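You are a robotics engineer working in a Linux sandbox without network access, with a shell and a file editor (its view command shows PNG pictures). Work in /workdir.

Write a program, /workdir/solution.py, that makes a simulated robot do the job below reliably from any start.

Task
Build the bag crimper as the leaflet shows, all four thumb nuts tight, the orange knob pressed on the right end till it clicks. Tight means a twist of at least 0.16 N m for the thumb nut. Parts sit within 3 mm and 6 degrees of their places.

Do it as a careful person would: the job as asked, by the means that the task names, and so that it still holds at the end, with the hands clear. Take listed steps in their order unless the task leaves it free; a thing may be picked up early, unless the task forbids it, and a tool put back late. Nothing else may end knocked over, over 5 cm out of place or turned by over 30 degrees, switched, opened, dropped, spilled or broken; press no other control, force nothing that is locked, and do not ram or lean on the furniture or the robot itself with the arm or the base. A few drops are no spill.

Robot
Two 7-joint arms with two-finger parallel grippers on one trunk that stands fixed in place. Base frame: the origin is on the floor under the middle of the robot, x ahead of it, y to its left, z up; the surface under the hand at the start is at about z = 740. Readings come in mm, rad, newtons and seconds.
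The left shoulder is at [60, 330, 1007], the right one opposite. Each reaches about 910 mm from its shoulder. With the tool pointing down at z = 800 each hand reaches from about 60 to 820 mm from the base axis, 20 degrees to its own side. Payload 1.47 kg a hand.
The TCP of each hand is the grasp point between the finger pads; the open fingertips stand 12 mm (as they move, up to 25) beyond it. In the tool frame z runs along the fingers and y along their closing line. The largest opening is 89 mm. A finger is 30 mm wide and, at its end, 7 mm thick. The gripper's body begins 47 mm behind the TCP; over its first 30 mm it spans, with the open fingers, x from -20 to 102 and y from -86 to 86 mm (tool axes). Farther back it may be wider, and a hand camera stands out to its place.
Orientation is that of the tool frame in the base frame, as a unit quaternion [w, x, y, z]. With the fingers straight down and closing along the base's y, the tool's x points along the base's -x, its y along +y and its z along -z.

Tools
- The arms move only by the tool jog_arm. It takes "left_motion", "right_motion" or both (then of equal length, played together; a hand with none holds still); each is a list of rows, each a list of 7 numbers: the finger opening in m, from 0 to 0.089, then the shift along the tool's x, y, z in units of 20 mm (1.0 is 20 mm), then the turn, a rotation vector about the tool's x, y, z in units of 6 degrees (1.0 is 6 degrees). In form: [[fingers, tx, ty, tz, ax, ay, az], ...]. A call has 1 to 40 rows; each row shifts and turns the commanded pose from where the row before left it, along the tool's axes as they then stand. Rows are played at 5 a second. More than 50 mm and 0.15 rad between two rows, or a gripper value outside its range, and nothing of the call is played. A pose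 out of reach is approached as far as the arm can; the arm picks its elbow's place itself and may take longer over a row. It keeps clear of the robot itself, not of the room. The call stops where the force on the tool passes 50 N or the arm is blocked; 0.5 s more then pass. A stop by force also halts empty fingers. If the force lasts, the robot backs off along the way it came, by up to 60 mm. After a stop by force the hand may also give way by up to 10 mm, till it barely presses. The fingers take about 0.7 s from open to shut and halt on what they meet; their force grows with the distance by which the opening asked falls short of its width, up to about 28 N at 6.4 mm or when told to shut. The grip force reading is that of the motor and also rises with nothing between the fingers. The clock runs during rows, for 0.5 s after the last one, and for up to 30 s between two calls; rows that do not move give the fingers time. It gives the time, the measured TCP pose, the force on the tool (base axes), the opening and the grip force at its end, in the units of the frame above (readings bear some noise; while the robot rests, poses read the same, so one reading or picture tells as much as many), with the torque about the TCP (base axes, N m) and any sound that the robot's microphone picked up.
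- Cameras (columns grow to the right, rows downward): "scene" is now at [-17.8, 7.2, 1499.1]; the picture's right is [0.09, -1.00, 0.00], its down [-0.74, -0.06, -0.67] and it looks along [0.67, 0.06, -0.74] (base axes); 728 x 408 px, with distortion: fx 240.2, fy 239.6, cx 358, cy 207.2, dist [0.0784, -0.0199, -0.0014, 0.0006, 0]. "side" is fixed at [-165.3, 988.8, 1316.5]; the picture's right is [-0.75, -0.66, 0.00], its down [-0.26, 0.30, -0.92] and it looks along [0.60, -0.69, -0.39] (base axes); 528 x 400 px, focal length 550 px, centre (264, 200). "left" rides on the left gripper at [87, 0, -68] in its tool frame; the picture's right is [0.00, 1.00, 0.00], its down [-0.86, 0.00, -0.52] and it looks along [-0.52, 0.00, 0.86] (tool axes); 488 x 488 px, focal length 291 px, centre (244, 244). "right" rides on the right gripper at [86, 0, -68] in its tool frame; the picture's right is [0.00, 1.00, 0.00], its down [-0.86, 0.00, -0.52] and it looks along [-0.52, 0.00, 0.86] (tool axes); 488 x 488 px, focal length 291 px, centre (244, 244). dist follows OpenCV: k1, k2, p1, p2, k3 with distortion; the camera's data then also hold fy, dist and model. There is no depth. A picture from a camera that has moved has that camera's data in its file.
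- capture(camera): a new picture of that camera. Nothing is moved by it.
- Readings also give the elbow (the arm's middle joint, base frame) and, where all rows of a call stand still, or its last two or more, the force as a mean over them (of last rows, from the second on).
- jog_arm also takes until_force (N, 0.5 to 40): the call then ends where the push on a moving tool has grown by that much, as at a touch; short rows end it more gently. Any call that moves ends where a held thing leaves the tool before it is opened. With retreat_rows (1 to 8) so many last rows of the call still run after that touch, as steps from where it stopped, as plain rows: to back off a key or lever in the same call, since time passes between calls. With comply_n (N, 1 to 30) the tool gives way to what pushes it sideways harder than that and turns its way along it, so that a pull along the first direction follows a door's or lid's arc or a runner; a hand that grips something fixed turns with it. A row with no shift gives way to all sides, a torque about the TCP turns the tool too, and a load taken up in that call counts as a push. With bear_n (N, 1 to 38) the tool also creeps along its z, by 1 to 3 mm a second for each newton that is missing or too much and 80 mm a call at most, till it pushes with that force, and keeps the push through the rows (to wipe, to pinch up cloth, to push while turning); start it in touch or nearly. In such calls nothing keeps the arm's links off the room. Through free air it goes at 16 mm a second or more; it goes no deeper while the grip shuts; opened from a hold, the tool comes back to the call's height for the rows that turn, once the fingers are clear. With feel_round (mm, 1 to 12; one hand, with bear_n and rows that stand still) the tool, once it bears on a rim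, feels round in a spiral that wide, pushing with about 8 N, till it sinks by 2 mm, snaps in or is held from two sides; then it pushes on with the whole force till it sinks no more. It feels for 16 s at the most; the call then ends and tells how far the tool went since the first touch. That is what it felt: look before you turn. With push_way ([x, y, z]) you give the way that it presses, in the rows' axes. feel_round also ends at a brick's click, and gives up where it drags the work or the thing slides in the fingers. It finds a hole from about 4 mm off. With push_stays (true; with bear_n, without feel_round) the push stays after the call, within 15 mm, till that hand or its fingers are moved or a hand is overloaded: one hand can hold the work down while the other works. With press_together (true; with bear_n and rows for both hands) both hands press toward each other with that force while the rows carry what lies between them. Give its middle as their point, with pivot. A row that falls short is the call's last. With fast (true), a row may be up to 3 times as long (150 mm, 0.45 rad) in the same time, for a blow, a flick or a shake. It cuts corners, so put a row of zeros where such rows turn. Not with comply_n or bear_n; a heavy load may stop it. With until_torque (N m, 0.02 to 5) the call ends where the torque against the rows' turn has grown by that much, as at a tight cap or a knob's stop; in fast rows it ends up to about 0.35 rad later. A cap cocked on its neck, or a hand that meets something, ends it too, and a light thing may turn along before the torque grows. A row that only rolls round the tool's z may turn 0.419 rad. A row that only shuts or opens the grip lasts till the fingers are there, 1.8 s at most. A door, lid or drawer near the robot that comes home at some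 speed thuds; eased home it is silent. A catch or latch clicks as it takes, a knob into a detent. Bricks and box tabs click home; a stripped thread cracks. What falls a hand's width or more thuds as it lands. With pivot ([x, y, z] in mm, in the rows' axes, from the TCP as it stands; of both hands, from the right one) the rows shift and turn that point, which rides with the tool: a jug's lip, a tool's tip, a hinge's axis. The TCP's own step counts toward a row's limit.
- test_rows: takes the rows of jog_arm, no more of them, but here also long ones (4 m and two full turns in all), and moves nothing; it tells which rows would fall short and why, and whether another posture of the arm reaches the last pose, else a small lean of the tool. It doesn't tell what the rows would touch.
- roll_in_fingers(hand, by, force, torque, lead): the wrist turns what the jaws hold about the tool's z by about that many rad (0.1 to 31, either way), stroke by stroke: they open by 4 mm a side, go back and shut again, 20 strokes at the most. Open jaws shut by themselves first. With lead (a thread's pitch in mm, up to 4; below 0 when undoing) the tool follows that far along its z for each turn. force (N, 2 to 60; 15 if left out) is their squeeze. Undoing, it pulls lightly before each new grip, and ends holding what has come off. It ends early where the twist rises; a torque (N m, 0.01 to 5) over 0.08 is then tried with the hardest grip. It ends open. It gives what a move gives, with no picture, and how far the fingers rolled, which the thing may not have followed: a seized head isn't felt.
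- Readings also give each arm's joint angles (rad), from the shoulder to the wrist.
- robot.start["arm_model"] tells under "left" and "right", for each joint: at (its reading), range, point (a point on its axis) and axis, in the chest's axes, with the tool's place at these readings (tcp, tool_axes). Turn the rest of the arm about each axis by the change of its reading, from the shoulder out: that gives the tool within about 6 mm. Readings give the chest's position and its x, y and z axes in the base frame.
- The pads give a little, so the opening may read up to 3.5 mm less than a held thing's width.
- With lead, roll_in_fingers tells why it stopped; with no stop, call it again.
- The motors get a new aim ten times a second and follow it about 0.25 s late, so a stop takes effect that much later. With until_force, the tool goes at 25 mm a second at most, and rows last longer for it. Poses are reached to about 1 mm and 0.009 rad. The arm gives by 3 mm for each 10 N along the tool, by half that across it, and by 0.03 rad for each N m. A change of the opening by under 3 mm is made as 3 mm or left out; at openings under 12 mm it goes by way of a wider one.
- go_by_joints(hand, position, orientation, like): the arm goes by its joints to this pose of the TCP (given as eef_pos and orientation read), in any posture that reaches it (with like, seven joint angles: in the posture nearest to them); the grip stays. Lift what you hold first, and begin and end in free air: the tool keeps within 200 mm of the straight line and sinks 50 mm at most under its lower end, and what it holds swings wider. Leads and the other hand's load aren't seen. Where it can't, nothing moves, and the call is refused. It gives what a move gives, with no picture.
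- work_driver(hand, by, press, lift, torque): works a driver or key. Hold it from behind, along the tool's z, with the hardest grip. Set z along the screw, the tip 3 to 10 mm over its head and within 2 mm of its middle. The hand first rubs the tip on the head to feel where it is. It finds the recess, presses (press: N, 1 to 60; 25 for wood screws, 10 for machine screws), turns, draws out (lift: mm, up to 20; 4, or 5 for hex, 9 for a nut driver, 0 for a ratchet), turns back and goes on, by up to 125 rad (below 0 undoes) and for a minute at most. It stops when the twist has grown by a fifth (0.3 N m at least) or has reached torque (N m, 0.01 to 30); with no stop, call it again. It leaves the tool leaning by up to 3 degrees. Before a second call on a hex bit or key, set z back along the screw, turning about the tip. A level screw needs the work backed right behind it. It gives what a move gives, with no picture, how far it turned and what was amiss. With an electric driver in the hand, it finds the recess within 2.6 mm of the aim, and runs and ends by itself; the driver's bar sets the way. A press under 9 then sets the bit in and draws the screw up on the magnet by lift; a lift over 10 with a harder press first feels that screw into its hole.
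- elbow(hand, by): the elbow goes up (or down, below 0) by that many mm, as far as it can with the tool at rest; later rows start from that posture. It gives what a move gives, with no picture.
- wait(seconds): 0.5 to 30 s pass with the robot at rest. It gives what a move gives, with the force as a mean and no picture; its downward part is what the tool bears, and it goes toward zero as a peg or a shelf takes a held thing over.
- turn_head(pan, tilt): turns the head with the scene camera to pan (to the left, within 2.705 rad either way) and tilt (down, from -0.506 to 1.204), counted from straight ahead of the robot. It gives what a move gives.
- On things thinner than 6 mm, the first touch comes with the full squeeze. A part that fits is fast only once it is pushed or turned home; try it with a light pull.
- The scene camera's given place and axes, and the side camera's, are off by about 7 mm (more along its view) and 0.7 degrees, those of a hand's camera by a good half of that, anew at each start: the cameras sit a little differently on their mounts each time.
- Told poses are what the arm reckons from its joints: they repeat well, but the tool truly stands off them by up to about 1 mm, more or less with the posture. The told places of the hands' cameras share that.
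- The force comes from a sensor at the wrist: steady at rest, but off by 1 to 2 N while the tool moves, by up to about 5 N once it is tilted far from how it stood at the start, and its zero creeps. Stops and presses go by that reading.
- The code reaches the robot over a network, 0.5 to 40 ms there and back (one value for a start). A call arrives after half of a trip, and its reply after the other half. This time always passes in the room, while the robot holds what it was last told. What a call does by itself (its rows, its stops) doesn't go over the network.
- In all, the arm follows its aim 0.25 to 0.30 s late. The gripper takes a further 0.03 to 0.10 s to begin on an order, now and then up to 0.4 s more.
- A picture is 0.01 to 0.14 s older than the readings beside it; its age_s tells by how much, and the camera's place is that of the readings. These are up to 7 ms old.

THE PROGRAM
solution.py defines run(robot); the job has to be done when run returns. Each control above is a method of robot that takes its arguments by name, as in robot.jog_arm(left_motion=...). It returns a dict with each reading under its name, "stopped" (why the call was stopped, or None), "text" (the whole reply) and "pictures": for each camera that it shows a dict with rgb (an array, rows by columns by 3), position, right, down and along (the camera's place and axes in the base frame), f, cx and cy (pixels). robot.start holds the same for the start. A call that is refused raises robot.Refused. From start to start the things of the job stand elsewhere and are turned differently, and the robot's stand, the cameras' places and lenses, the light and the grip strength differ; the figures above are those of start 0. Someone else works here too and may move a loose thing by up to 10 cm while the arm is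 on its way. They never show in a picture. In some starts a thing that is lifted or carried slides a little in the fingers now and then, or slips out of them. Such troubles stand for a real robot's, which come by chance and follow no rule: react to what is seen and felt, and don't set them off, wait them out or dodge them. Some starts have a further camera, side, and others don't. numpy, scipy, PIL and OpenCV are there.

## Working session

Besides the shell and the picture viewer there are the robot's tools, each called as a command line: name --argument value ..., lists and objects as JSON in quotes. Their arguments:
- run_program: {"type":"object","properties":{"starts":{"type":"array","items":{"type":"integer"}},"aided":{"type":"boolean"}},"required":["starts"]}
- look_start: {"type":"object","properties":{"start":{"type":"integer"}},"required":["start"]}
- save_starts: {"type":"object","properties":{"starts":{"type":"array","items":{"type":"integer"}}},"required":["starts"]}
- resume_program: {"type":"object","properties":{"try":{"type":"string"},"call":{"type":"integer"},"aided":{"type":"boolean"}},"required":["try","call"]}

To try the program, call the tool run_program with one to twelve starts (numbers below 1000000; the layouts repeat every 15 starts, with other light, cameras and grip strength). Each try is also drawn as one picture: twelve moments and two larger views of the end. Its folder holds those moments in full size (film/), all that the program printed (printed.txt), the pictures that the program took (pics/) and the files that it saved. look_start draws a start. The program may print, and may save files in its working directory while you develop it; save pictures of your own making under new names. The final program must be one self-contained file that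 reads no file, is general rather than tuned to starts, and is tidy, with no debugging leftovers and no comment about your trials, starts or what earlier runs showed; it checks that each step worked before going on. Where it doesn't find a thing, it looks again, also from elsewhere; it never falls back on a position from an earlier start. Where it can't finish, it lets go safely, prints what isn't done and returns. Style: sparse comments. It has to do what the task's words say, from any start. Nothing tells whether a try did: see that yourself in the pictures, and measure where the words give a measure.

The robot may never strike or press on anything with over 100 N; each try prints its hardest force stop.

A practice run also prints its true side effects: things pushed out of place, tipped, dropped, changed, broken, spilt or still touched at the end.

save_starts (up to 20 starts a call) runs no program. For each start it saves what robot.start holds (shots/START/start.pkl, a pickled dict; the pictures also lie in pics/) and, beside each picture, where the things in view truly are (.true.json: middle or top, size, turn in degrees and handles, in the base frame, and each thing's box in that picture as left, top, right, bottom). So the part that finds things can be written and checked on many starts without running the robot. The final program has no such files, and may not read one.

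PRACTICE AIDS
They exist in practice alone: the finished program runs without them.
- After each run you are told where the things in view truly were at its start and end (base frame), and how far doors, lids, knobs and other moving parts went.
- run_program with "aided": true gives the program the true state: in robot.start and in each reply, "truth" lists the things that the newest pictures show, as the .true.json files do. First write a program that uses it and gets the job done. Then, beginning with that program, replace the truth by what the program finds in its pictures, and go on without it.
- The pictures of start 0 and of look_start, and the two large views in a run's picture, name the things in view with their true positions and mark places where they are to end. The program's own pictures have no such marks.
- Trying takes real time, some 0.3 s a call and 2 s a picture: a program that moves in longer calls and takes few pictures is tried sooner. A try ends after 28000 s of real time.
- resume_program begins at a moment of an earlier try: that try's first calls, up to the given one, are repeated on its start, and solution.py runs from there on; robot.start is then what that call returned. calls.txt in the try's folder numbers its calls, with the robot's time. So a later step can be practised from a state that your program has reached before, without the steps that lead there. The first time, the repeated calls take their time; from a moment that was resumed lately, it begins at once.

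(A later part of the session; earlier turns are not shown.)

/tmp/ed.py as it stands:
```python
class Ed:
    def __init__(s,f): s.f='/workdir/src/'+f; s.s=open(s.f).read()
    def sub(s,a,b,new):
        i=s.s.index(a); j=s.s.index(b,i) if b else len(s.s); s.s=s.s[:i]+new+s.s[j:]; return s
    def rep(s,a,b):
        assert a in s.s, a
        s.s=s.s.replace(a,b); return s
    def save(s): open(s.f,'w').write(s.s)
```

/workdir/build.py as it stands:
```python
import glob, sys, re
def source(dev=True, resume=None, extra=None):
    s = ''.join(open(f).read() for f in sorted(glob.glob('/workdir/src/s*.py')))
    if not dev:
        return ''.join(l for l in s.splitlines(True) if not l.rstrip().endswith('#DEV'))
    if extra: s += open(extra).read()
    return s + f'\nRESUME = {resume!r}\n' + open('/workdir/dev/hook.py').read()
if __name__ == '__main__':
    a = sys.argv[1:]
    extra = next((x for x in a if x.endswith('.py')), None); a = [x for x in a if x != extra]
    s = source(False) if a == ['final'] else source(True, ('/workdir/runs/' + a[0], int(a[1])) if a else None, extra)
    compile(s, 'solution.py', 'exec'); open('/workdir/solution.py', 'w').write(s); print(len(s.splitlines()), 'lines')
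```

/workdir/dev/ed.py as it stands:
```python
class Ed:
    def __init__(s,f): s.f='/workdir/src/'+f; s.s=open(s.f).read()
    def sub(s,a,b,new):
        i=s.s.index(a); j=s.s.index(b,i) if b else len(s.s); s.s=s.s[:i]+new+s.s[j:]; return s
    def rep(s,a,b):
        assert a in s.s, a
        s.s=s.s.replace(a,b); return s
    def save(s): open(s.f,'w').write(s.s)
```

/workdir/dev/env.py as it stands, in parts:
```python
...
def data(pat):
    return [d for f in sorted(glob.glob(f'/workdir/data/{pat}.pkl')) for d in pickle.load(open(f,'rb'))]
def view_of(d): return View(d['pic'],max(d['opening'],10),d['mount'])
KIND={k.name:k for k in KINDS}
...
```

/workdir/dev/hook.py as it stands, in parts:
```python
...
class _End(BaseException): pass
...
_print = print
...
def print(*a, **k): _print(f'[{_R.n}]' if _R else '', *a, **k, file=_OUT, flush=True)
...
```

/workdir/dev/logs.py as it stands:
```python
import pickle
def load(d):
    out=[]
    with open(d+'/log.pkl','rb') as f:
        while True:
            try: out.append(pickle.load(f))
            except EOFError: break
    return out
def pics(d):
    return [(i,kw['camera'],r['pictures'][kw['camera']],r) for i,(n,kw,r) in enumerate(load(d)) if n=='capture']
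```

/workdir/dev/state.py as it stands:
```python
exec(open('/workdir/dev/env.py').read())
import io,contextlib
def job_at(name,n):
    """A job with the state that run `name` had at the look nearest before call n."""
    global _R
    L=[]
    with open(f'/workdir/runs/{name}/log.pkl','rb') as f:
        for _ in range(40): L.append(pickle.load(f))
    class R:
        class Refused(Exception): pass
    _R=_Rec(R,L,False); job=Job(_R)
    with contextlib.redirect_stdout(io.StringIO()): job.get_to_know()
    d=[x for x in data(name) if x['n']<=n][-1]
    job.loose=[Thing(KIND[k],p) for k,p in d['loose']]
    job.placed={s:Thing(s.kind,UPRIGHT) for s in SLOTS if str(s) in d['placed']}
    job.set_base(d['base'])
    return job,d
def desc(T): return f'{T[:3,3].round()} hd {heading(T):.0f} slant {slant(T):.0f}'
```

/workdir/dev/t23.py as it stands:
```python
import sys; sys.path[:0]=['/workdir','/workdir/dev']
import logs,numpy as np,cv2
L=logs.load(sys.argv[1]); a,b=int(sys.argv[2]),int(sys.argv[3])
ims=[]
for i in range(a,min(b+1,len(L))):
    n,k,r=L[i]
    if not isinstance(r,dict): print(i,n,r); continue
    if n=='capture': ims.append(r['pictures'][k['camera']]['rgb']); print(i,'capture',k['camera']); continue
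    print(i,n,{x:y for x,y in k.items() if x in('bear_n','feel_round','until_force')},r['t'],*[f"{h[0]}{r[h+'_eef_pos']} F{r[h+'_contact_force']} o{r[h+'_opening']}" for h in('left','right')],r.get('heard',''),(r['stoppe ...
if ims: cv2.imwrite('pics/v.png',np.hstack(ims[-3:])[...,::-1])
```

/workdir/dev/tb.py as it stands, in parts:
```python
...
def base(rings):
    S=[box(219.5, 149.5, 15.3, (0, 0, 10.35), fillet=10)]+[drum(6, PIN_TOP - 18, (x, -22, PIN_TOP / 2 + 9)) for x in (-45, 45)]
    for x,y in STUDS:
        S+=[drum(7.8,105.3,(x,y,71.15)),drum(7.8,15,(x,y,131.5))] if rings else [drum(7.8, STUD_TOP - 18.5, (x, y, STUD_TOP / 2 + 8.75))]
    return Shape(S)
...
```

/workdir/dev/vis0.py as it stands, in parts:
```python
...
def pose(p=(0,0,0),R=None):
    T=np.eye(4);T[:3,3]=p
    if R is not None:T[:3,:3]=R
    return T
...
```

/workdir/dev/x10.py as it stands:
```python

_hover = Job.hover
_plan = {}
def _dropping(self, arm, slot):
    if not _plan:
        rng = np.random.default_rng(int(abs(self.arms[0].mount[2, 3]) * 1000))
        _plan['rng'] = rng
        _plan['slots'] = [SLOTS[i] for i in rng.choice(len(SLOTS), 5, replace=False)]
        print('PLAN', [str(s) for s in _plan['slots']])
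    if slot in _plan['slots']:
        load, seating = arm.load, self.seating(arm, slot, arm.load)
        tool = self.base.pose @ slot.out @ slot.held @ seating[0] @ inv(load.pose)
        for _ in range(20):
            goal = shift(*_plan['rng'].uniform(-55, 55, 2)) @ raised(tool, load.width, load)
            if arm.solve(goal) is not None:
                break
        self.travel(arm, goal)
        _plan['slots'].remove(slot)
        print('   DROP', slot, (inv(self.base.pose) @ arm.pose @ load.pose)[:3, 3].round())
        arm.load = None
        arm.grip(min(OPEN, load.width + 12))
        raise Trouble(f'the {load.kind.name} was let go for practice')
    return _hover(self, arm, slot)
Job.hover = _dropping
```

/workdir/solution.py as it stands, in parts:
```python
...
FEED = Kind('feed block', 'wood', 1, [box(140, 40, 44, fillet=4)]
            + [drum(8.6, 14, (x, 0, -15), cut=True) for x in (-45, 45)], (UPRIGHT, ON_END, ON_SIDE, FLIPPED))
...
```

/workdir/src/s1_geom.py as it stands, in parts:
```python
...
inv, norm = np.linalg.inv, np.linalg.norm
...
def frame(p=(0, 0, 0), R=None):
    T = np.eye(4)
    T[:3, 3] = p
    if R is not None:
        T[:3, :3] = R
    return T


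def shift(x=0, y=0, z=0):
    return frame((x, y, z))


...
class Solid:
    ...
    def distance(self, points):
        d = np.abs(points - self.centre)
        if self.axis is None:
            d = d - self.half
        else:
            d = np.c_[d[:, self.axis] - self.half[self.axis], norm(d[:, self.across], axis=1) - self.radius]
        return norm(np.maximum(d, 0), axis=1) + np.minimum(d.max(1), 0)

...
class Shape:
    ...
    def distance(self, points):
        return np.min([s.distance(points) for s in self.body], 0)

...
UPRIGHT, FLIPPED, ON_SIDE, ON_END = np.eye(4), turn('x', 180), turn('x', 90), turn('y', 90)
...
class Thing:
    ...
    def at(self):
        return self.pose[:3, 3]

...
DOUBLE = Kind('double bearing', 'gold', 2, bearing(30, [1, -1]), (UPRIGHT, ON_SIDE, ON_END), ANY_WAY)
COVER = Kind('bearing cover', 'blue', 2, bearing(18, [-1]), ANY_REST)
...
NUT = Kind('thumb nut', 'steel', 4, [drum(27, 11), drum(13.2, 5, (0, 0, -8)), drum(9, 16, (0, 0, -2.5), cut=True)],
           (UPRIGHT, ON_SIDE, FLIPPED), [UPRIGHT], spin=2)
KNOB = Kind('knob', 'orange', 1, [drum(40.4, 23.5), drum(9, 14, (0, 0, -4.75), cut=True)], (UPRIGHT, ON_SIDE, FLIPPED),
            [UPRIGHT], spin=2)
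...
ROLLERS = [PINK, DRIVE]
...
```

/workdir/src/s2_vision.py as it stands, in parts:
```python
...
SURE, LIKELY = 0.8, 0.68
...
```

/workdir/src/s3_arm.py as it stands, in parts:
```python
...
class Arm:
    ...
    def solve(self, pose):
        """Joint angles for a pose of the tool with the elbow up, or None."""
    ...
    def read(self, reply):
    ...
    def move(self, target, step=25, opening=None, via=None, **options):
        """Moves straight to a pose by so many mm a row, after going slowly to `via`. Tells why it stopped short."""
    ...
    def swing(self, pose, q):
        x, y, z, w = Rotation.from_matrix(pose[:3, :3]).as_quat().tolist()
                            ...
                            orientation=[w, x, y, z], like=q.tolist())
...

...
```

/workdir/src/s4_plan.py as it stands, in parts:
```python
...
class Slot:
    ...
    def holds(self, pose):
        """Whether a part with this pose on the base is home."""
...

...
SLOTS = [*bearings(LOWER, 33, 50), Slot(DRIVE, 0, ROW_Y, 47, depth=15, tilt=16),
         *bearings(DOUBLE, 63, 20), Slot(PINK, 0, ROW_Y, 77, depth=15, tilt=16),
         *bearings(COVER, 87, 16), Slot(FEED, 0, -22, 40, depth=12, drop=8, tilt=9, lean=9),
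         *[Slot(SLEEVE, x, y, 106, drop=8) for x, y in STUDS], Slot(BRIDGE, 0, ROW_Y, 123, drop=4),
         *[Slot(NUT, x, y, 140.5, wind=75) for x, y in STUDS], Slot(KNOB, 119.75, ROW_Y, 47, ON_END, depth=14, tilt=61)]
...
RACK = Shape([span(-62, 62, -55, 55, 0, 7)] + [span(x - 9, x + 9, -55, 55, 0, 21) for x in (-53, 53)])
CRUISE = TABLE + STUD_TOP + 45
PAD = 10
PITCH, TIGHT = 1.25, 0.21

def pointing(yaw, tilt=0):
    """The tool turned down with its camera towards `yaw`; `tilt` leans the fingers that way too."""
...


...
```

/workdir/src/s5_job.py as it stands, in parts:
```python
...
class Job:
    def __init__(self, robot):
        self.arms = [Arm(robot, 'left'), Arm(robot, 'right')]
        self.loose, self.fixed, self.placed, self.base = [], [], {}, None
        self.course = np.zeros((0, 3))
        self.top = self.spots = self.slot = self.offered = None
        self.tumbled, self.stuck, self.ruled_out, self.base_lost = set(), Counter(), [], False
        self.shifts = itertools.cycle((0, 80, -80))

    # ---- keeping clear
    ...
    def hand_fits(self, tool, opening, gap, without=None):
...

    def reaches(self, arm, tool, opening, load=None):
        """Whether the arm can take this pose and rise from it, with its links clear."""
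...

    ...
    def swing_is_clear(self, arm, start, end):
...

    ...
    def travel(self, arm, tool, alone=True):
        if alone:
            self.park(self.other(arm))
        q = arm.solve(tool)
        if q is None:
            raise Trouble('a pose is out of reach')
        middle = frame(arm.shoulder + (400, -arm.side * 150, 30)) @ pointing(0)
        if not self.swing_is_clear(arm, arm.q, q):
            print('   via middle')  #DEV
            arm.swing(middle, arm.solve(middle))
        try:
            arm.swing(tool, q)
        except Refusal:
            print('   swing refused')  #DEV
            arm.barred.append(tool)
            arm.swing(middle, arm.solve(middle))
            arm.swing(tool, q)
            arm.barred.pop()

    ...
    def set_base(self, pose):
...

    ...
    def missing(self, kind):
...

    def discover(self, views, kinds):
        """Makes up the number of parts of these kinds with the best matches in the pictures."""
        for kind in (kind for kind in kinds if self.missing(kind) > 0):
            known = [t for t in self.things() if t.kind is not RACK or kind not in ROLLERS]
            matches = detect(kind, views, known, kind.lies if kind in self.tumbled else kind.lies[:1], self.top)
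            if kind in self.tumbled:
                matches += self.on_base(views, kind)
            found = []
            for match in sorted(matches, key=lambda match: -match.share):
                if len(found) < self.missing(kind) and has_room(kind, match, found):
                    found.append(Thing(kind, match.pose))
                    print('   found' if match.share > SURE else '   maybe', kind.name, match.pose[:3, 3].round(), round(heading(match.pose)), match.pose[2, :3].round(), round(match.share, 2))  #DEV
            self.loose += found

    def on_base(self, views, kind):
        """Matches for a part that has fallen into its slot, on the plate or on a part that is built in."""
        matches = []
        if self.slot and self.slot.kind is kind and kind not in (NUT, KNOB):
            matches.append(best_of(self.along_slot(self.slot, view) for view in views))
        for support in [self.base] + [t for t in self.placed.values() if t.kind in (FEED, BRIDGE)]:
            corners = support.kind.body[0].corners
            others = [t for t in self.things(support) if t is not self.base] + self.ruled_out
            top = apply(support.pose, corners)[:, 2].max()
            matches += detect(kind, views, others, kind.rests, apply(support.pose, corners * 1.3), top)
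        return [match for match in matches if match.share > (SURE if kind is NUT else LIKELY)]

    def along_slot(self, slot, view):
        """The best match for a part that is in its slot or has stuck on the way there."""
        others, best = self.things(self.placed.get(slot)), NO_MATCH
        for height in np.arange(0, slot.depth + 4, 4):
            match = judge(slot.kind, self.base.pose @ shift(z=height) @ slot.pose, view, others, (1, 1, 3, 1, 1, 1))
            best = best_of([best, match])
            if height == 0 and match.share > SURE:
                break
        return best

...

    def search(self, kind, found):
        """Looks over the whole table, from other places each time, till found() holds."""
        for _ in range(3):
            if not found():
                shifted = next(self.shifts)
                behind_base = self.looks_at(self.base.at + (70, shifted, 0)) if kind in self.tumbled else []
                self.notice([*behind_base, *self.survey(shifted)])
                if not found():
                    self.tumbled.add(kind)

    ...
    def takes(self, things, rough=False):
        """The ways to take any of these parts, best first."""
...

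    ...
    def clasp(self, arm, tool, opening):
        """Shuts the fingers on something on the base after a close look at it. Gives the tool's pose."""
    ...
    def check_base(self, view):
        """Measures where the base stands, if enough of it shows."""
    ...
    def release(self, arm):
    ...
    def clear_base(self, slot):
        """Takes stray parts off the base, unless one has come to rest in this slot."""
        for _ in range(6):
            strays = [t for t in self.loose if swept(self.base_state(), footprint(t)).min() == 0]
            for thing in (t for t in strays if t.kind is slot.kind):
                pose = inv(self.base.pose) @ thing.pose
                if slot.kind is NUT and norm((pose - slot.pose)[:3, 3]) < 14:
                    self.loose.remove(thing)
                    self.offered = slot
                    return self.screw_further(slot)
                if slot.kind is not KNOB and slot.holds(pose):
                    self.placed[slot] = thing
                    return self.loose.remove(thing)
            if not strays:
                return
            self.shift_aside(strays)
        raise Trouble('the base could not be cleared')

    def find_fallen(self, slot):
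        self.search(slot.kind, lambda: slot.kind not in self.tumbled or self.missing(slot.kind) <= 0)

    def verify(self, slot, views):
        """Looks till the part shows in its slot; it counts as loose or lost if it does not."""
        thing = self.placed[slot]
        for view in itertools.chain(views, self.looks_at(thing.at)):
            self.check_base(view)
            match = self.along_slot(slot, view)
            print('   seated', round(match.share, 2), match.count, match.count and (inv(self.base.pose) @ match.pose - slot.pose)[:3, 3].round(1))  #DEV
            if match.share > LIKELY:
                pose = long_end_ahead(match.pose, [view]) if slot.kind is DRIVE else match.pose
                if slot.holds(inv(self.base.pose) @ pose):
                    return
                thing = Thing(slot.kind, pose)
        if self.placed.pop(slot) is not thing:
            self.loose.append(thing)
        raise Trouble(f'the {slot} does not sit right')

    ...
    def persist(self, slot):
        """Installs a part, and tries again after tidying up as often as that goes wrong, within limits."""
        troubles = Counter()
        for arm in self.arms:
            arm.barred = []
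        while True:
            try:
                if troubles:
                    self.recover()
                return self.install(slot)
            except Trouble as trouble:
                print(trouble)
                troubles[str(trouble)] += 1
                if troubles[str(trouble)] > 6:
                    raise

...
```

```bash
cd /workdir && cat > /tmp/e6.py <<'E'
from ed import Ed
(Ed('s5_job.py')
 .rep("""        middle = frame(arm.shoulder + (400, -arm.side * 150, 30)) @ pointing(0)
        if not self.swing_is_clear(arm, arm.q, q):
            print('   via middle')  #DEV
            arm.swing(middle, arm.solve(middle))
""", """        if not self.swing_is_clear(arm, arm.q, q):
            print('   via middle')  #DEV
            self.detour(arm)
""")
 .rep("""            arm.swing(middle, arm.solve(middle))
            arm.swing(tool, q)
            arm.barred.pop()
""", """            self.detour(arm)
            arm.swing(tool, q)
            arm.barred.pop()

    def detour(self, arm):
        \"\"\"Takes the hand high up before the robot, by its joints or else in a straight line.\"\"\"
        middle = frame(arm.shoulder + (400, -arm.side * 150, 30)) @ pointing(0)
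        try:
            arm.swing(middle, arm.solve(middle))
        except Refusal:
            print('   detour by rows')  #DEV
            arm.move(shift(z=middle[2, 3] - arm.aim[2, 3]) @ arm.aim)
            arm.move(middle)
            arm.aim = arm.pose
""")
 .rep("        self.shifts = itertools.cycle((0, 80, -80))\n", "        self.shifts = iter(SHIFTS)\n")
 .rep("""    def search(self, kind, found):
        \"\"\"Looks over the whole table, from other places each time, till found() holds.\"\"\"
        for _ in range(3):
            if not found():
                shifted = next(self.shifts)
""", """    def search(self, kind, found, rounds=3):
        \"\"\"Looks over the whole table, from other places each time, till found() holds.\"\"\"
        for _ in range(rounds):
            shifted = None if found() else next(self.shifts, None)
            if shifted is not None:
""")
 .rep("""        self.search(slot.kind, lambda: slot.kind not in self.tumbled or self.missing(slot.kind) <= 0)
""", """        self.search(slot.kind, lambda: slot.kind not in self.tumbled or self.missing(slot.kind) <= 0, rounds=1)
""")
 .rep("""        troubles = Counter()
        for arm""", """        troubles, self.shifts = Counter(), iter(SHIFTS)
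        for arm""")
 .rep("if troubles[str(trouble)] > 6:", "if troubles[str(trouble)] > 6 or sum(troubles.values()) > 13:")
 .rep("if slot.kind is not KNOB and slot.holds(pose):", "if slot.kind not in (KNOB, *ROLLERS) and slot.holds(pose):")
 .rep("""                matches += self.on_base(views, kind)
""", """                matches += self.on_base(views, kind)
            if kind is NUT:
                matches = [m for m in matches if m.pose[2, 2] > 0.9 or not self.by_leaflet(m.pose)]
""")
 .rep("""    def on_base(self, views, kind):
""", """    def by_leaflet(self, pose):
        \"\"\"The leaflet's lower edge is easily taken for a nut on its side.\"\"\"
        return any(t.kind is not RACK and t.distance(pose[None, :3, 3])[0] < 13 for t in self.fixed)

    def on_base(self, views, kind):
""")
 .rep("if height == 0 and match.share > SURE:", "if height == 0 and match.share > (0.9 if slot.kind in (DOUBLE, COVER) else SURE):")
 .rep("""                thing = Thing(slot.kind, pose)
        if self.placed.pop""", """                thing = Thing(slot.kind, pose)
                if slot.kind in (DOUBLE, COVER) and thing.at[2] > self.placed[slot].at[2] + 5:
                    self.push_roller(slot)
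        if self.placed.pop""")
 .rep("""    def verify(self, slot, views):
""", """    def push_roller(self, slot):
        \"\"\"Frees a bearing that rests on the end of the roller below it.\"\"\"
        away = -np.sign(slot.pose[0, 3])
        for take in self.takes([t for t in self.placed.values() if t.kind in ROLLERS][-1:]):
            arm, opening = take.arm, take.width + 10
            if self.hand_fits(take.tool, opening, 1.5) and self.reaches(arm, take.tool, opening):
                self.clasp(arm, take.tool, opening)
                print('   push roller', arm.name, arm.opening, (inv(self.base.pose) @ arm.pose)[:3, 3].round())  #DEV
                arm.move(frame(self.base.pose[:3, 0] * away * 2.5) @ arm.aim, 1)
                return self.release(arm)

    def verify(self, slot, views):
""")
 .save())
Ed('s4_plan.py').rep("PAD = 10\n", "SHIFTS = (0, 80, -80, 40, -40, 110, -110)\nPAD = 10\n").save()
E
PYTHONPATH=dev python /tmp/e6.py; cat > dev/t46.py <<'E'
exec(open('/workdir/dev/state.py').read())
for name in sys.argv[1:]:
    D=data(name); job=Job.__new__(Job); job.fixed=[]; job.base=None; job.arms=[]
    for a,d in zip(D,D[1:]):
        if len(d['placed'])==len(a['placed'])+1:
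            slot=next(s for s in SLOTS if str(s)==d['placed'][-1])
            if slot.kind not in (DOUBLE,COVER): continue
            job.loose=[Thing(KIND[k],p) for k,p in d['loose']]
            job.placed={s:Thing(s.kind,UPRIGHT) for s in SLOTS if str(s) in d['placed']}
            job.set_base(d['base']); v=view_of(d); job.check_base(v); m=job.along_slot(slot,v)
            z=(inv(job.base.pose)@m.pose-slot.pose)[2,3]
            if m.share<.9 or abs(z)>2.5: _print('R',name,d['n'],slot,round(m.share,2),round(z,1))
E
(python dev/t46.py 018_start{16,17,18,19,21,22} 019_start32 | grep ^R) & python dev/t46.py 018_start{23,24,25,26,27,29} 020_start45 | grep ^R; wait; python build.py 022_start57 365 dev/x10.py
```

```text
R 018_start16 170 double bearing at 85, 22 0.97 12.4
1879 lines
```

```bash
cd /workdir && (python dev/replay.py 022_start57 dev/x10.py 2>&1 | tail -4 | cut -c1-160) & (cd /workdir; python dev/replay.py 022_start50 dev/x10.py 2>&1 | tail -4 | cut -c1-160); wait; cd /workdir; grep -E "^ *(364|365|366)\b" runs/022_start57/calls.txt | cut -c1-100; python dev/t23.py runs/022_start57 364 367 | cut -c1-60
```

```text
[269]    via middle
[270]    detour by rows
[271] REPLAY DIVERGED at 271 capture jog_arm
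[271] END sim 474.7 real 49 cpu 49
[365]    base fit 0.8 831 [529.   -1.2 740.1] [-0.01 -0.22] -80.77
[365]    seated 0.95 80 [ 0.3 -0.4 11.1]
[367] REPLAY DIVERGED at 367 go_by_joints capture
[367] END sim 679.9 real 98 cpu 97
364 677.2 s jog_arm
365 677.2 s capture
366 679.9 s go_by_joints
364 jog_arm {} 677.2 l[563.5, -81.0, 950.6] F[0.1, -0.1, 0.1
365 capture left
366 go_by_joints {} 679.9 l[329.2, 460.1, 1017.4] F[0.4, 0.0
367 go_by_joints {} 681.6 l[329.7, 460.3, 1017.1] F[0.2, 0.1
```

```bash
cd /workdir && python build.py dev/x10.py && cat >> solution.py <<'E'

_install = Job.install
def _stop(self, slot):
    if slot.kind is FEED: raise _End()
    return _install(self, slot)
Job.install = _stop
_run2 = run
def run(robot):
    global RESUME
    RESUME = ('/workdir/runs/022_start57', 365) if robot.start.get('t', 0) > 600 or robot.start['left_eef_pos'][1] < 0 else ('/workdir/runs/022_start50', 269)
    _run2(robot)
E
python -c "compile(open('/workdir/solution.py').read(),'s','exec')"
```

```text
1879 lines
```

resume_program --try "022_start57" --call 365 --aided true

```text
start 57: the program ran to its end; ended at 724 s after 12 calls; force stops 0; side effects: none; picture: runs/023_start57/film.png
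truly, at the start (base frame, mm): crimper base middle [699.0, -117.0, 810.0], turned -85.0 degrees; feed block middle [461.0, -231.0, 762.0], turned -19.0 degrees; lower bearing middle [557.0, -66.0, 755.0], turned 102.0 degrees; lower bearing middle [547.0, -16.0, 755.0], turned -100.0 degrees; double bearing middle [474.0, -111.0, 755.0], turned 164.0 degrees; double bearing middle [857.0, 280.0, 755.0], turned 38.0 degrees; bearing cover middle [761.0, 95.0, 749.0], turned 59.0 degrees; bearing cover middle [474.0, 41.0, 749.0], turned -70.0 degrees; long axle roller middle [645.0, -355.0, 764.0], turned -99.0 degrees; pink roller middle [648.0, -418.0, 764.0], turned -99.0 degrees; spring sleeve middle [612.0, 126.0, 750.0], turned -155.0 degrees; spring sleeve middle [398.0, 94.0, 750.0], turned 109.0 degrees; spring sleeve middle [457.0, 228.0, 750.0], turned -125.0 degrees; spring sleeve middle [578.0, 36.0, 750.0], turned 53.0 degrees; crimper bridge middle [875.0, -498.0, 747.0], turned 164.0 degrees; thumb nut middle [513.0, 179.0, 748.0], turned -31.0 degrees
truly, at the end (base frame, mm): crimper base middle [528.0, -1.0, 810.0], turned -81.0 degrees; feed block middle [461.0, -231.0, 762.0], turned -19.0 degrees; lower bearing middle [536.0, 86.0, 773.0], turned 99.0 degrees; lower bearing middle [563.0, -81.0, 773.0], turned -81.0 degrees; double bearing middle [536.0, 86.0, 803.0], turned 99.0 degrees; double bearing middle [563.0, -82.0, 803.0], turned 99.0 degrees; bearing cover middle [563.0, -81.0, 827.0], turned 99.0 degrees; bearing cover middle [536.0, 86.0, 827.0], turned -81.0 degrees; long axle roller middle [552.0, -10.0, 787.0], turned 9.0 degrees; pink roller middle [549.0, 3.0, 817.0], turned 9.0 degrees; spring sleeve middle [612.0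, 126.0, 750.0], turned -155.0 degrees; spring sleeve middle [398.0, 94.0, 750.0], turned 109.0 degrees; spring sleeve middle [457.0, 228.0, 750.0], turned -125.0 degrees; spring sleeve middle [651.0, 89.0, 750.0], turned 53.0 degrees; crimper bridge middle [875.0, -498.0, 747.0], turned 164.0 degrees; thumb nut middle [513.0, 179.0, 748.0], turned -31.0 degrees
[377]    base fit 0.85 1075 [526.9  -0.2 739.2] [0.07 0.03] -80.94
[377]    seated 0.95 73 [-0.1 -0.5 -1.6]
[377] END sim 724.0 real 159 cpu 96
```

```bash
cd /workdir; d=$(ls -d runs/023* | head -1); echo $d; awk '/^\[365\]/{p=1} p' $d/dev.txt | cut -c1-140 | head -30
```

```text
runs/023_start57
[365]    base fit 0.8 831 [529.   -1.2 740.1] [-0.01 -0.22] -80.77
[365]    seated 0.95 80 [ 0.3 -0.4 11.1]
[367]    base fit 0.74 614 [527.7  -1.8 739.5] [0.07 0.33] -80.8
[370]    push roller left 28.8 [-1. 22. 92.]
[377]    base fit 0.85 1075 [526.9  -0.2 739.2] [0.07 0.03] -80.94
[377]    seated 0.95 73 [-0.1 -0.5 -1.6]
[377] END sim 724.0 real 159 cpu 96
```

```bash
cd /workdir && python build.py final && awk 'length>120' solution.py | wc -l; grep -nE "DEV|SHOW|SAY|_tb|pickle|open\(|truth" solution.py; grep -n "print(" solution.py; grep -n "#" solution.py | grep -v -- "----"; python - <<'E'
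import ast,builtins,symtable
src=open('/workdir/solution.py').read(); ns={}; exec(compile(src,'s','exec'),ns)
def walk(t):
    for s in t.get_symbols():
        if s.is_global() and s.is_referenced() and s.get_name() not in ns and not hasattr(builtins,s.get_name()): print('undefined',s.get_name(),t.get_name())
    for c in t.get_children(): walk(c)
walk(symtable.symtable(src,'s','exec'))
tree=ast.parse(src)
loads={n.attr for n in ast.walk(tree) if isinstance(n,ast.Attribute) and isinstance(n.ctx,ast.Load)}|{n.id for n in ast.walk(tree) if isinstance(n,ast.Name) and isinstance(n.ctx,ast.Load)}
defs={n.name for n in ast.walk(tree) if isinstance(n,(ast.FunctionDef,ast.ClassDef))}|{n.attr for n in ast.walk(tree) if isinstance(n,ast.Attribute) and isinstance(n.ctx,ast.Store)}|{n.id for n in ast.walk(tree) if isinstance(n,ast.Name) and isinstance(n.ctx,ast.Store)}
print('unused',defs-loads)
E
cp solution.py final_1615.py
```

```text
1760 lines
0
960:def footprint(thing):
1389:        outlines = [footprint(t) for t in things]
1638:            strays = [t for t in self.loose if swept(self.base_state(), footprint(t)).min() == 0]
1730:                print(trouble)
1747:                print(trouble)
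1756:        print('The crimper is built.')
1758:        print(f'Stopped, since {trouble}. Not done:', '; '.join(str(slot) for slot in SLOTS if slot not in job.placed))
undefined x top
undefined y top
unused {'run', 'PLATE_TOP', '__str__', '_'}
```

```bash
cd /workdir && grep -n "PLATE_TOP" src/*.py solution.py; wc -l solution.py; cmp solution.py final_1615.py && echo same
```

```text
src/s1_geom.py:192:ROW_Y, PLATE_TOP, STUD_TOP, PIN_TOP = 22, 18, 140, 30
solution.py:192:ROW_Y, PLATE_TOP, STUD_TOP, PIN_TOP = 22, 18, 140, 30
1760 solution.py
same
```

```bash
cd /workdir && sed -i 's/^ROW_Y, PLATE_TOP, STUD_TOP, PIN_TOP = 22, 18, 140, 30/ROW_Y, STUD_TOP, PIN_TOP = 22, 140, 30/' src/s1_geom.py && python build.py final && grep -n "ROW_Y, " solution.py | head -3; python -c "
import ast,sys
src=open('solution.py').read()
ast.parse(src)
import importlib.util
sp=importlib.util.spec_from_file_location('s','solution.py'); m=importlib.util.module_from_spec(sp); sp.loader.exec_module(m)
print('ok', m.ROW_Y, m.STUD_TOP, m.PIN_TOP, callable(m.run))
"; grep -n -i -E "DEV|truth|open\(|imwrite|pickle|fault" solution.py | head; diff solution.py final_1615.py; cp solution.py final_1620.py; tail -40 solution.py
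```

```text
1760 lines
192:ROW_Y, STUD_TOP, PIN_TOP = 22, 140, 30
271:              + [drum(9.2, 14, (x, y - ROW_Y, 0), cut=True) for x, y in STUDS], alike=ANY_WAY)
840:    return [Slot(kind, x, ROW_Y, z, turn('z', 90), drop=drop) for x in (-85, 85)]
ok 22 140 30 True
558:    return max(matches, key=lambda match: match.weight, default=NO_MATCH)
650:    best, random = [], np.random.default_rng(0)
1380:        random, n = np.random.default_rng(0), 20000
192c192
< ROW_Y, STUD_TOP, PIN_TOP = 22, 140, 30
---
> ROW_Y, PLATE_TOP, STUD_TOP, PIN_TOP = 22, 18, 140, 30
        troubles, self.shifts = Counter(), iter(SHIFTS)
        for arm in self.arms:
            arm.barred = []
        while True:
            try:
                if troubles:
                    self.recover()
                return self.install(slot)
            except Trouble as trouble:
                print(trouble)
                troubles[str(trouble)] += 1
                if troubles[str(trouble)] > 6 or sum(troubles.values()) > 13:
                    raise

    def withdraw(self, arm):
        """Sets down what the hand holds and takes it clear."""
        for _ in range(2):
            try:
                if arm.load:
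                    self.rise(arm)
                    self.set_down(arm)
                elif arm.busy or arm.asked == 0:
                    self.release(arm)
                self.rise(arm)
                return self.park(arm)
            except Trouble as trouble:
                print(trouble)


def run(robot):
    job = Job(robot)
    try:
        job.get_to_know()
        for slot in SLOTS:
            job.persist(slot)
        print('The crimper is built.')
    except Exception as trouble:
        print(f'Stopped, since {trouble}. Not done:', '; '.join(str(slot) for slot in SLOTS if slot not in job.placed))
    for arm in sorted(job.arms, key=lambda arm: not arm.busy):
        job.withdraw(arm)
```

```bash
cd /workdir && nproc; for d in runs/019_* ; do a=$(find $d -type f -printf '%T@\n' | sort -n | head -1); b=$(find $d -type f -printf '%T@\n' | sort -n | tail -1); echo $d $(date -u -d @${a%.*} +%H:%M:%S) $(date -u -d @${b%.*} +%H:%M:%S); done; ls runs | tail -12
```

```text
2
runs/019_start30 00:00:00 05:47:50
runs/019_start32 00:00:00 05:38:20
runs/019_start33 00:00:00 05:50:51
runs/019_start34 00:00:00 05:53:45
runs/019_start35 00:00:00 05:45:46
runs/019_start37 00:00:00 05:46:28
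runs/019_start39 00:00:00 05:45:18
runs/019_start40 00:00:00 05:51:20
runs/019_start41 00:00:00 05:49:41
runs/019_start42 00:00:00 05:45:37
runs/019_start43 00:00:00 05:48:36
runs/019_start44 00:00:00 05:41:54
021_start56
021_start58
021_start59
022_start48
022_start50
022_start52
022_start55
022_start56
022_start57
022_start58
022_start59
023_start57
```

run_program --starts '[60,61,62]'

```text
start 60: the program ran to its end; ended at 1157 s after 612 calls; force stops 0; side effects: none; picture: runs/024_start60/film.png
truly, at the start (base frame, mm): crimper base middle [685.0, -80.0, 810.0], turned -98.0 degrees; feed block middle [549.0, -2.0, 762.0], turned -98.0 degrees; lower bearing middle [470.0, 409.0, 755.0], turned -165.0 degrees; lower bearing middle [857.0, 167.0, 755.0], turned 85.0 degrees; double bearing middle [735.0, 111.0, 755.0], turned 21.0 degrees; double bearing middle [556.0, 231.0, 755.0], turned -116.0 degrees; bearing cover middle [546.0, 424.0, 749.0], turned 37.0 degrees; bearing cover middle [652.0, 408.0, 749.0], turned 2.0 degrees; long axle roller middle [686.0, -281.0, 764.0], turned -89.0 degrees; pink roller middle [699.0, -343.0, 764.0], turned -89.0 degrees; spring sleeve middle [490.0, 306.0, 750.0], turned 78.0 degrees; spring sleeve middle [647.0, 97.0, 750.0], turned 158.0 degrees; spring sleeve middle [680.0, 147.0, 750.0], turned -114.0 degrees; spring sleeve middle [505.0, 107.0, 750.0], turned -149.0 degrees; crimper bridge middle [857.0, -489.0, 747.0], turned -13.0 degrees; thumb nut middle [631.0, 191.0, 748.0], turned -11.0 degrees
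truly, at the end (base frame, mm): crimper base middle [506.0, -37.0, 810.0], turned -96.0 degrees; feed block middle [484.0, -34.0, 780.0], turned 84.0 degrees; lower bearing middle [536.0, 46.0, 773.0], turned -96.0 degrees; lower bearing middle [520.0, -123.0, 773.0], turned 84.0 degrees; double bearing middle [520.0, -123.0, 803.0], turned 84.0 degrees; double bearing middle [536.0, 46.0, 803.0], turned -96.0 degrees; bearing cover middle [520.0, -123.0, 827.0], turned 84.0 degrees; bearing cover middle [536.0, 46.0, 827.0], turned -96.0 degrees; long axle roller middle [527.0, -49.0, 787.0], turned -5.0 degrees; pink roller middle [528.0, -40.0, 817.0], turned -5.0 degrees; spring sleeve middle [564.0, 43.0, 846.0], turned 34.0 degrees; spring sleeve middle [509.0, 49.0, 846.0], turned 133.0 degrees; spring sleeve middle [548.0, -126.0, 846.0], turned -146.0 degrees; spring sleeve middle [492.0, -122.0, 846.0], turned -95.0 degrees; crimper bridge middle [527.0, -38.0, 863.0], turned 84.0 degrees; thumb nut middle [564.0, 43.0, 879.0], turned 52.0 degrees
the fingers met something at the knob
the bearing cover slipped out
the feed block slipped out
the thumb nut at 85, 50 did not come to rest on its stud
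the thumb nut slipped out
The crimper is built.

start 61: the program ran to its end; ended at 953 s after 522 calls; force stops 0; side effects: none; picture: runs/024_start61/film.png
truly, at the start (base frame, mm): crimper base middle [680.0, -117.0, 810.0], turned -78.0 degrees; feed block middle [509.0, -83.0, 762.0], turned -83.0 degrees; lower bearing middle [404.0, -94.0, 755.0], turned -134.0 degrees; lower bearing middle [883.0, 234.0, 755.0], turned 3.0 degrees; double bearing middle [694.0, 139.0, 755.0], turned -41.0 degrees; double bearing middle [559.0, 112.0, 755.0], turned 10.0 degrees; bearing cover middle [497.0, 356.0, 749.0], turned -81.0 degrees; bearing cover middle [331.0, 138.0, 749.0], turned 62.0 degrees; long axle roller middle [596.0, -307.0, 764.0], turned -89.0 degrees; pink roller middle [609.0, -369.0, 764.0], turned -89.0 degrees; spring sleeve middle [432.0, -3.0, 750.0], turned 127.0 degrees; spring sleeve middle [560.0, 222.0, 750.0], turned -140.0 degrees; spring sleeve middle [476.0, 218.0, 750.0], turned -17.0 degrees; spring sleeve middle [565.0, 350.0, 750.0], turned -98.0 degrees; crimper bridge middle [611.0, -553.0, 747.0], turned 2.0 degrees; thumb nut middle [616.0, 185.0, 748.0], turned -54.0 degrees
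truly, at the end (base frame, mm): crimper base middle [532.0, 11.0, 810.0], turned -75.0 degrees; feed block middle [511.0, 5.0, 780.0], turned -75.0 degrees; lower bearing middle [531.0, 99.0, 773.0], turned -75.0 degrees; lower bearing middle [576.0, -66.0, 773.0], turned -75.0 degrees; double bearing middle [576.0, -65.0, 803.0], turned -75.0 degrees; double bearing middle [531.0, 99.0, 803.0], turned 105.0 degrees; bearing cover middle [576.0, -65.0, 827.0], turned -75.0 degrees; bearing cover middle [531.0, 99.0, 827.0], turned 105.0 degrees; long axle roller middle [556.0, 7.0, 787.0], turned 15.0 degrees; pink roller middle [554.0, 15.0, 817.0], turned 15.0 degrees; spring sleeve middle [549.0, -73.0, 846.0], turned 144.0 degrees; spring sleeve middle [603.0, -58.0, 846.0], turned -139.0 degrees; spring sleeve middle [558.0, 106.0, 846.0], turned -31.0 degrees; spring sleeve middle [504.0, 92.0, 846.0], turned -128.0 degrees; crimper bridge middle [553.0, 16.0, 863.0], turned 105.0 degrees; thumb nut middle [558.0, 106.0, 879.0], turned 8.0 degrees
the spring sleeve slipped out
The crimper is built.

start 62: the program ran to its end; ended at 1110 s after 585 calls; force stops 0; side effects: none; picture: runs/024_start62/film.png
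truly, at the start (base frame, mm): crimper base middle [735.0, -137.0, 810.0], turned -86.0 degrees; feed block middle [543.0, -217.0, 762.0], turned 166.0 degrees; lower bearing middle [420.0, -93.0, 755.0], turned 126.0 degrees; lower bearing middle [428.0, 180.0, 755.0], turned 67.0 degrees; double bearing middle [592.0, -4.0, 755.0], turned 68.0 degrees; double bearing middle [377.0, 35.0, 755.0], turned -68.0 degrees; bearing cover middle [684.0, 115.0, 749.0], turned -123.0 degrees; bearing cover middle [590.0, 311.0, 749.0], turned -56.0 degrees; long axle roller middle [696.0, -303.0, 764.0], turned -79.0 degrees; pink roller middle [719.0, -362.0, 764.0], turned -79.0 degrees; spring sleeve middle [798.0, 56.0, 750.0], turned 113.0 degrees; spring sleeve middle [526.0, -64.0, 750.0], turned -69.0 degrees; spring sleeve middle [691.0, 36.0, 750.0], turned -33.0 degrees; spring sleeve middle [721.0, 300.0, 750.0], turned 16.0 degrees; crimper bridge middle [665.0, -566.0, 747.0], turned 55.0 degrees; thumb nut middle [588.0, 149.0, 748.0], turned -121.0 degrees
truly, at the end (base frame, mm): crimper base middle [529.0, 2.0, 810.0], turned -73.0 degrees; feed block middle [508.0, -4.0, 780.0], turned -73.0 degrees; lower bearing middle [576.0, -72.0, 773.0], turned 107.0 degrees; lower bearing middle [525.0, 91.0, 773.0], turned 107.0 degrees; double bearing middle [525.0, 91.0, 803.0], turned 107.0 degrees; double bearing middle [576.0, -72.0, 803.0], turned -73.0 degrees; bearing cover middle [576.0, -72.0, 827.0], turned -73.0 degrees; bearing cover middle [525.0, 91.0, 827.0], turned -73.0 degrees; long axle roller middle [554.0, 0.0, 787.0], turned 17.0 degrees; pink roller middle [551.0, 8.0, 817.0], turned 17.0 degrees; spring sleeve middle [549.0, -81.0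, 846.0], turned 39.0 degrees; spring sleeve middle [552.0, 99.0, 846.0], turned -48.0 degrees; spring sleeve middle [498.0, 82.0, 846.0], turned -47.0 degrees; spring sleeve middle [603.0, -64.0, 846.0], turned -24.0 degrees; crimper bridge middle [550.0, 9.0, 863.0], turned 107.0 degrees; thumb nut middle [552.0, 98.0, 879.0], turned -113.0 degrees
the double bearing is not between the pads
The crimper is built.
```

```bash
cd /workdir; for d in runs/024_* runs/019_start3[02] runs/019_start44; do echo $d $(find $d -type f -printf '%TH:%TM\n' | sort | uniq | tr '\n' ' ' | cut -c1-150) pics $(ls $d/pics | wc -l); done; ls -la --time-style=full-iso runs/024_start60 runs/018* -d; ls -la --time-style=full-iso src_bak_0430 | head -4; uptime
```

```text
runs/024_start60 00:00 16:14 17:28 pics 254
runs/024_start61 00:00 16:14 17:21 pics 218
runs/024_start62 00:00 16:14 17:27 pics 238
runs/019_start30 00:00 04:34 05:47 pics 230
runs/019_start32 00:00 04:34 05:38 pics 304
runs/019_start44 00:00 04:35 05:41 pics 246
drwxr-xr-x 4 agent agent 4096 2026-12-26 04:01:04.081499296 +0000 runs/018_start16
drwxr-xr-x 4 agent agent 4096 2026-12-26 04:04:23.805507720 +0000 runs/018_start17
drwxr-xr-x 4 agent agent 4096 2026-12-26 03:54:30.153482680 +0000 runs/018_start18
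drwxr-xr-x 4 agent agent 4096 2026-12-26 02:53:13.693327614 +0000 runs/018_start19
drwxr-xr-x 4 agent agent 4096 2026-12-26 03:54:16.057482086 +0000 runs/018_start21
drwxr-xr-x 4 agent agent 4096 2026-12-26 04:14:16.809532732 +0000 runs/018_start22
drwxr-xr-x 4 agent agent 4096 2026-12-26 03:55:14.361484545 +0000 runs/018_start23
drwxr-xr-x 4 agent agent 4096 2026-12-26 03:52:13.965476936 +0000 runs/018_start24
drwxr-xr-x 4 agent agent 4096 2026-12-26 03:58:24.013492544 +0000 runs/018_start25
drwxr-xr-x 4 agent agent 4096 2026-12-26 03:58:03.609491684 +0000 runs/018_start26
drwxr-xr-x 4 agent agent 4096 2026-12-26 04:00:44.001498449 +0000 runs/018_start27
drwxr-xr-x 4 agent agent 4096 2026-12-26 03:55:59.565486452 +0000 runs/018_start29
drwxr-xr-x 4 agent agent 4096 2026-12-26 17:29:42.587545725 +0000 runs/024_start60
total 96
drwxr-xr-x  2 agent agent  4096 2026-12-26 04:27:51.684669193 +0000 .
drwxr-xr-x 12 agent agent  4096 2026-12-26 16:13:23.747352597 +0000 ..
-rw-r--r--  1 agent agent 13028 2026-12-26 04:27:51.684547593 +0000 s1_geom.py
 17:30:04 up 21:39,  0 users,  load average: 0.16, 0.03, 0.01
```

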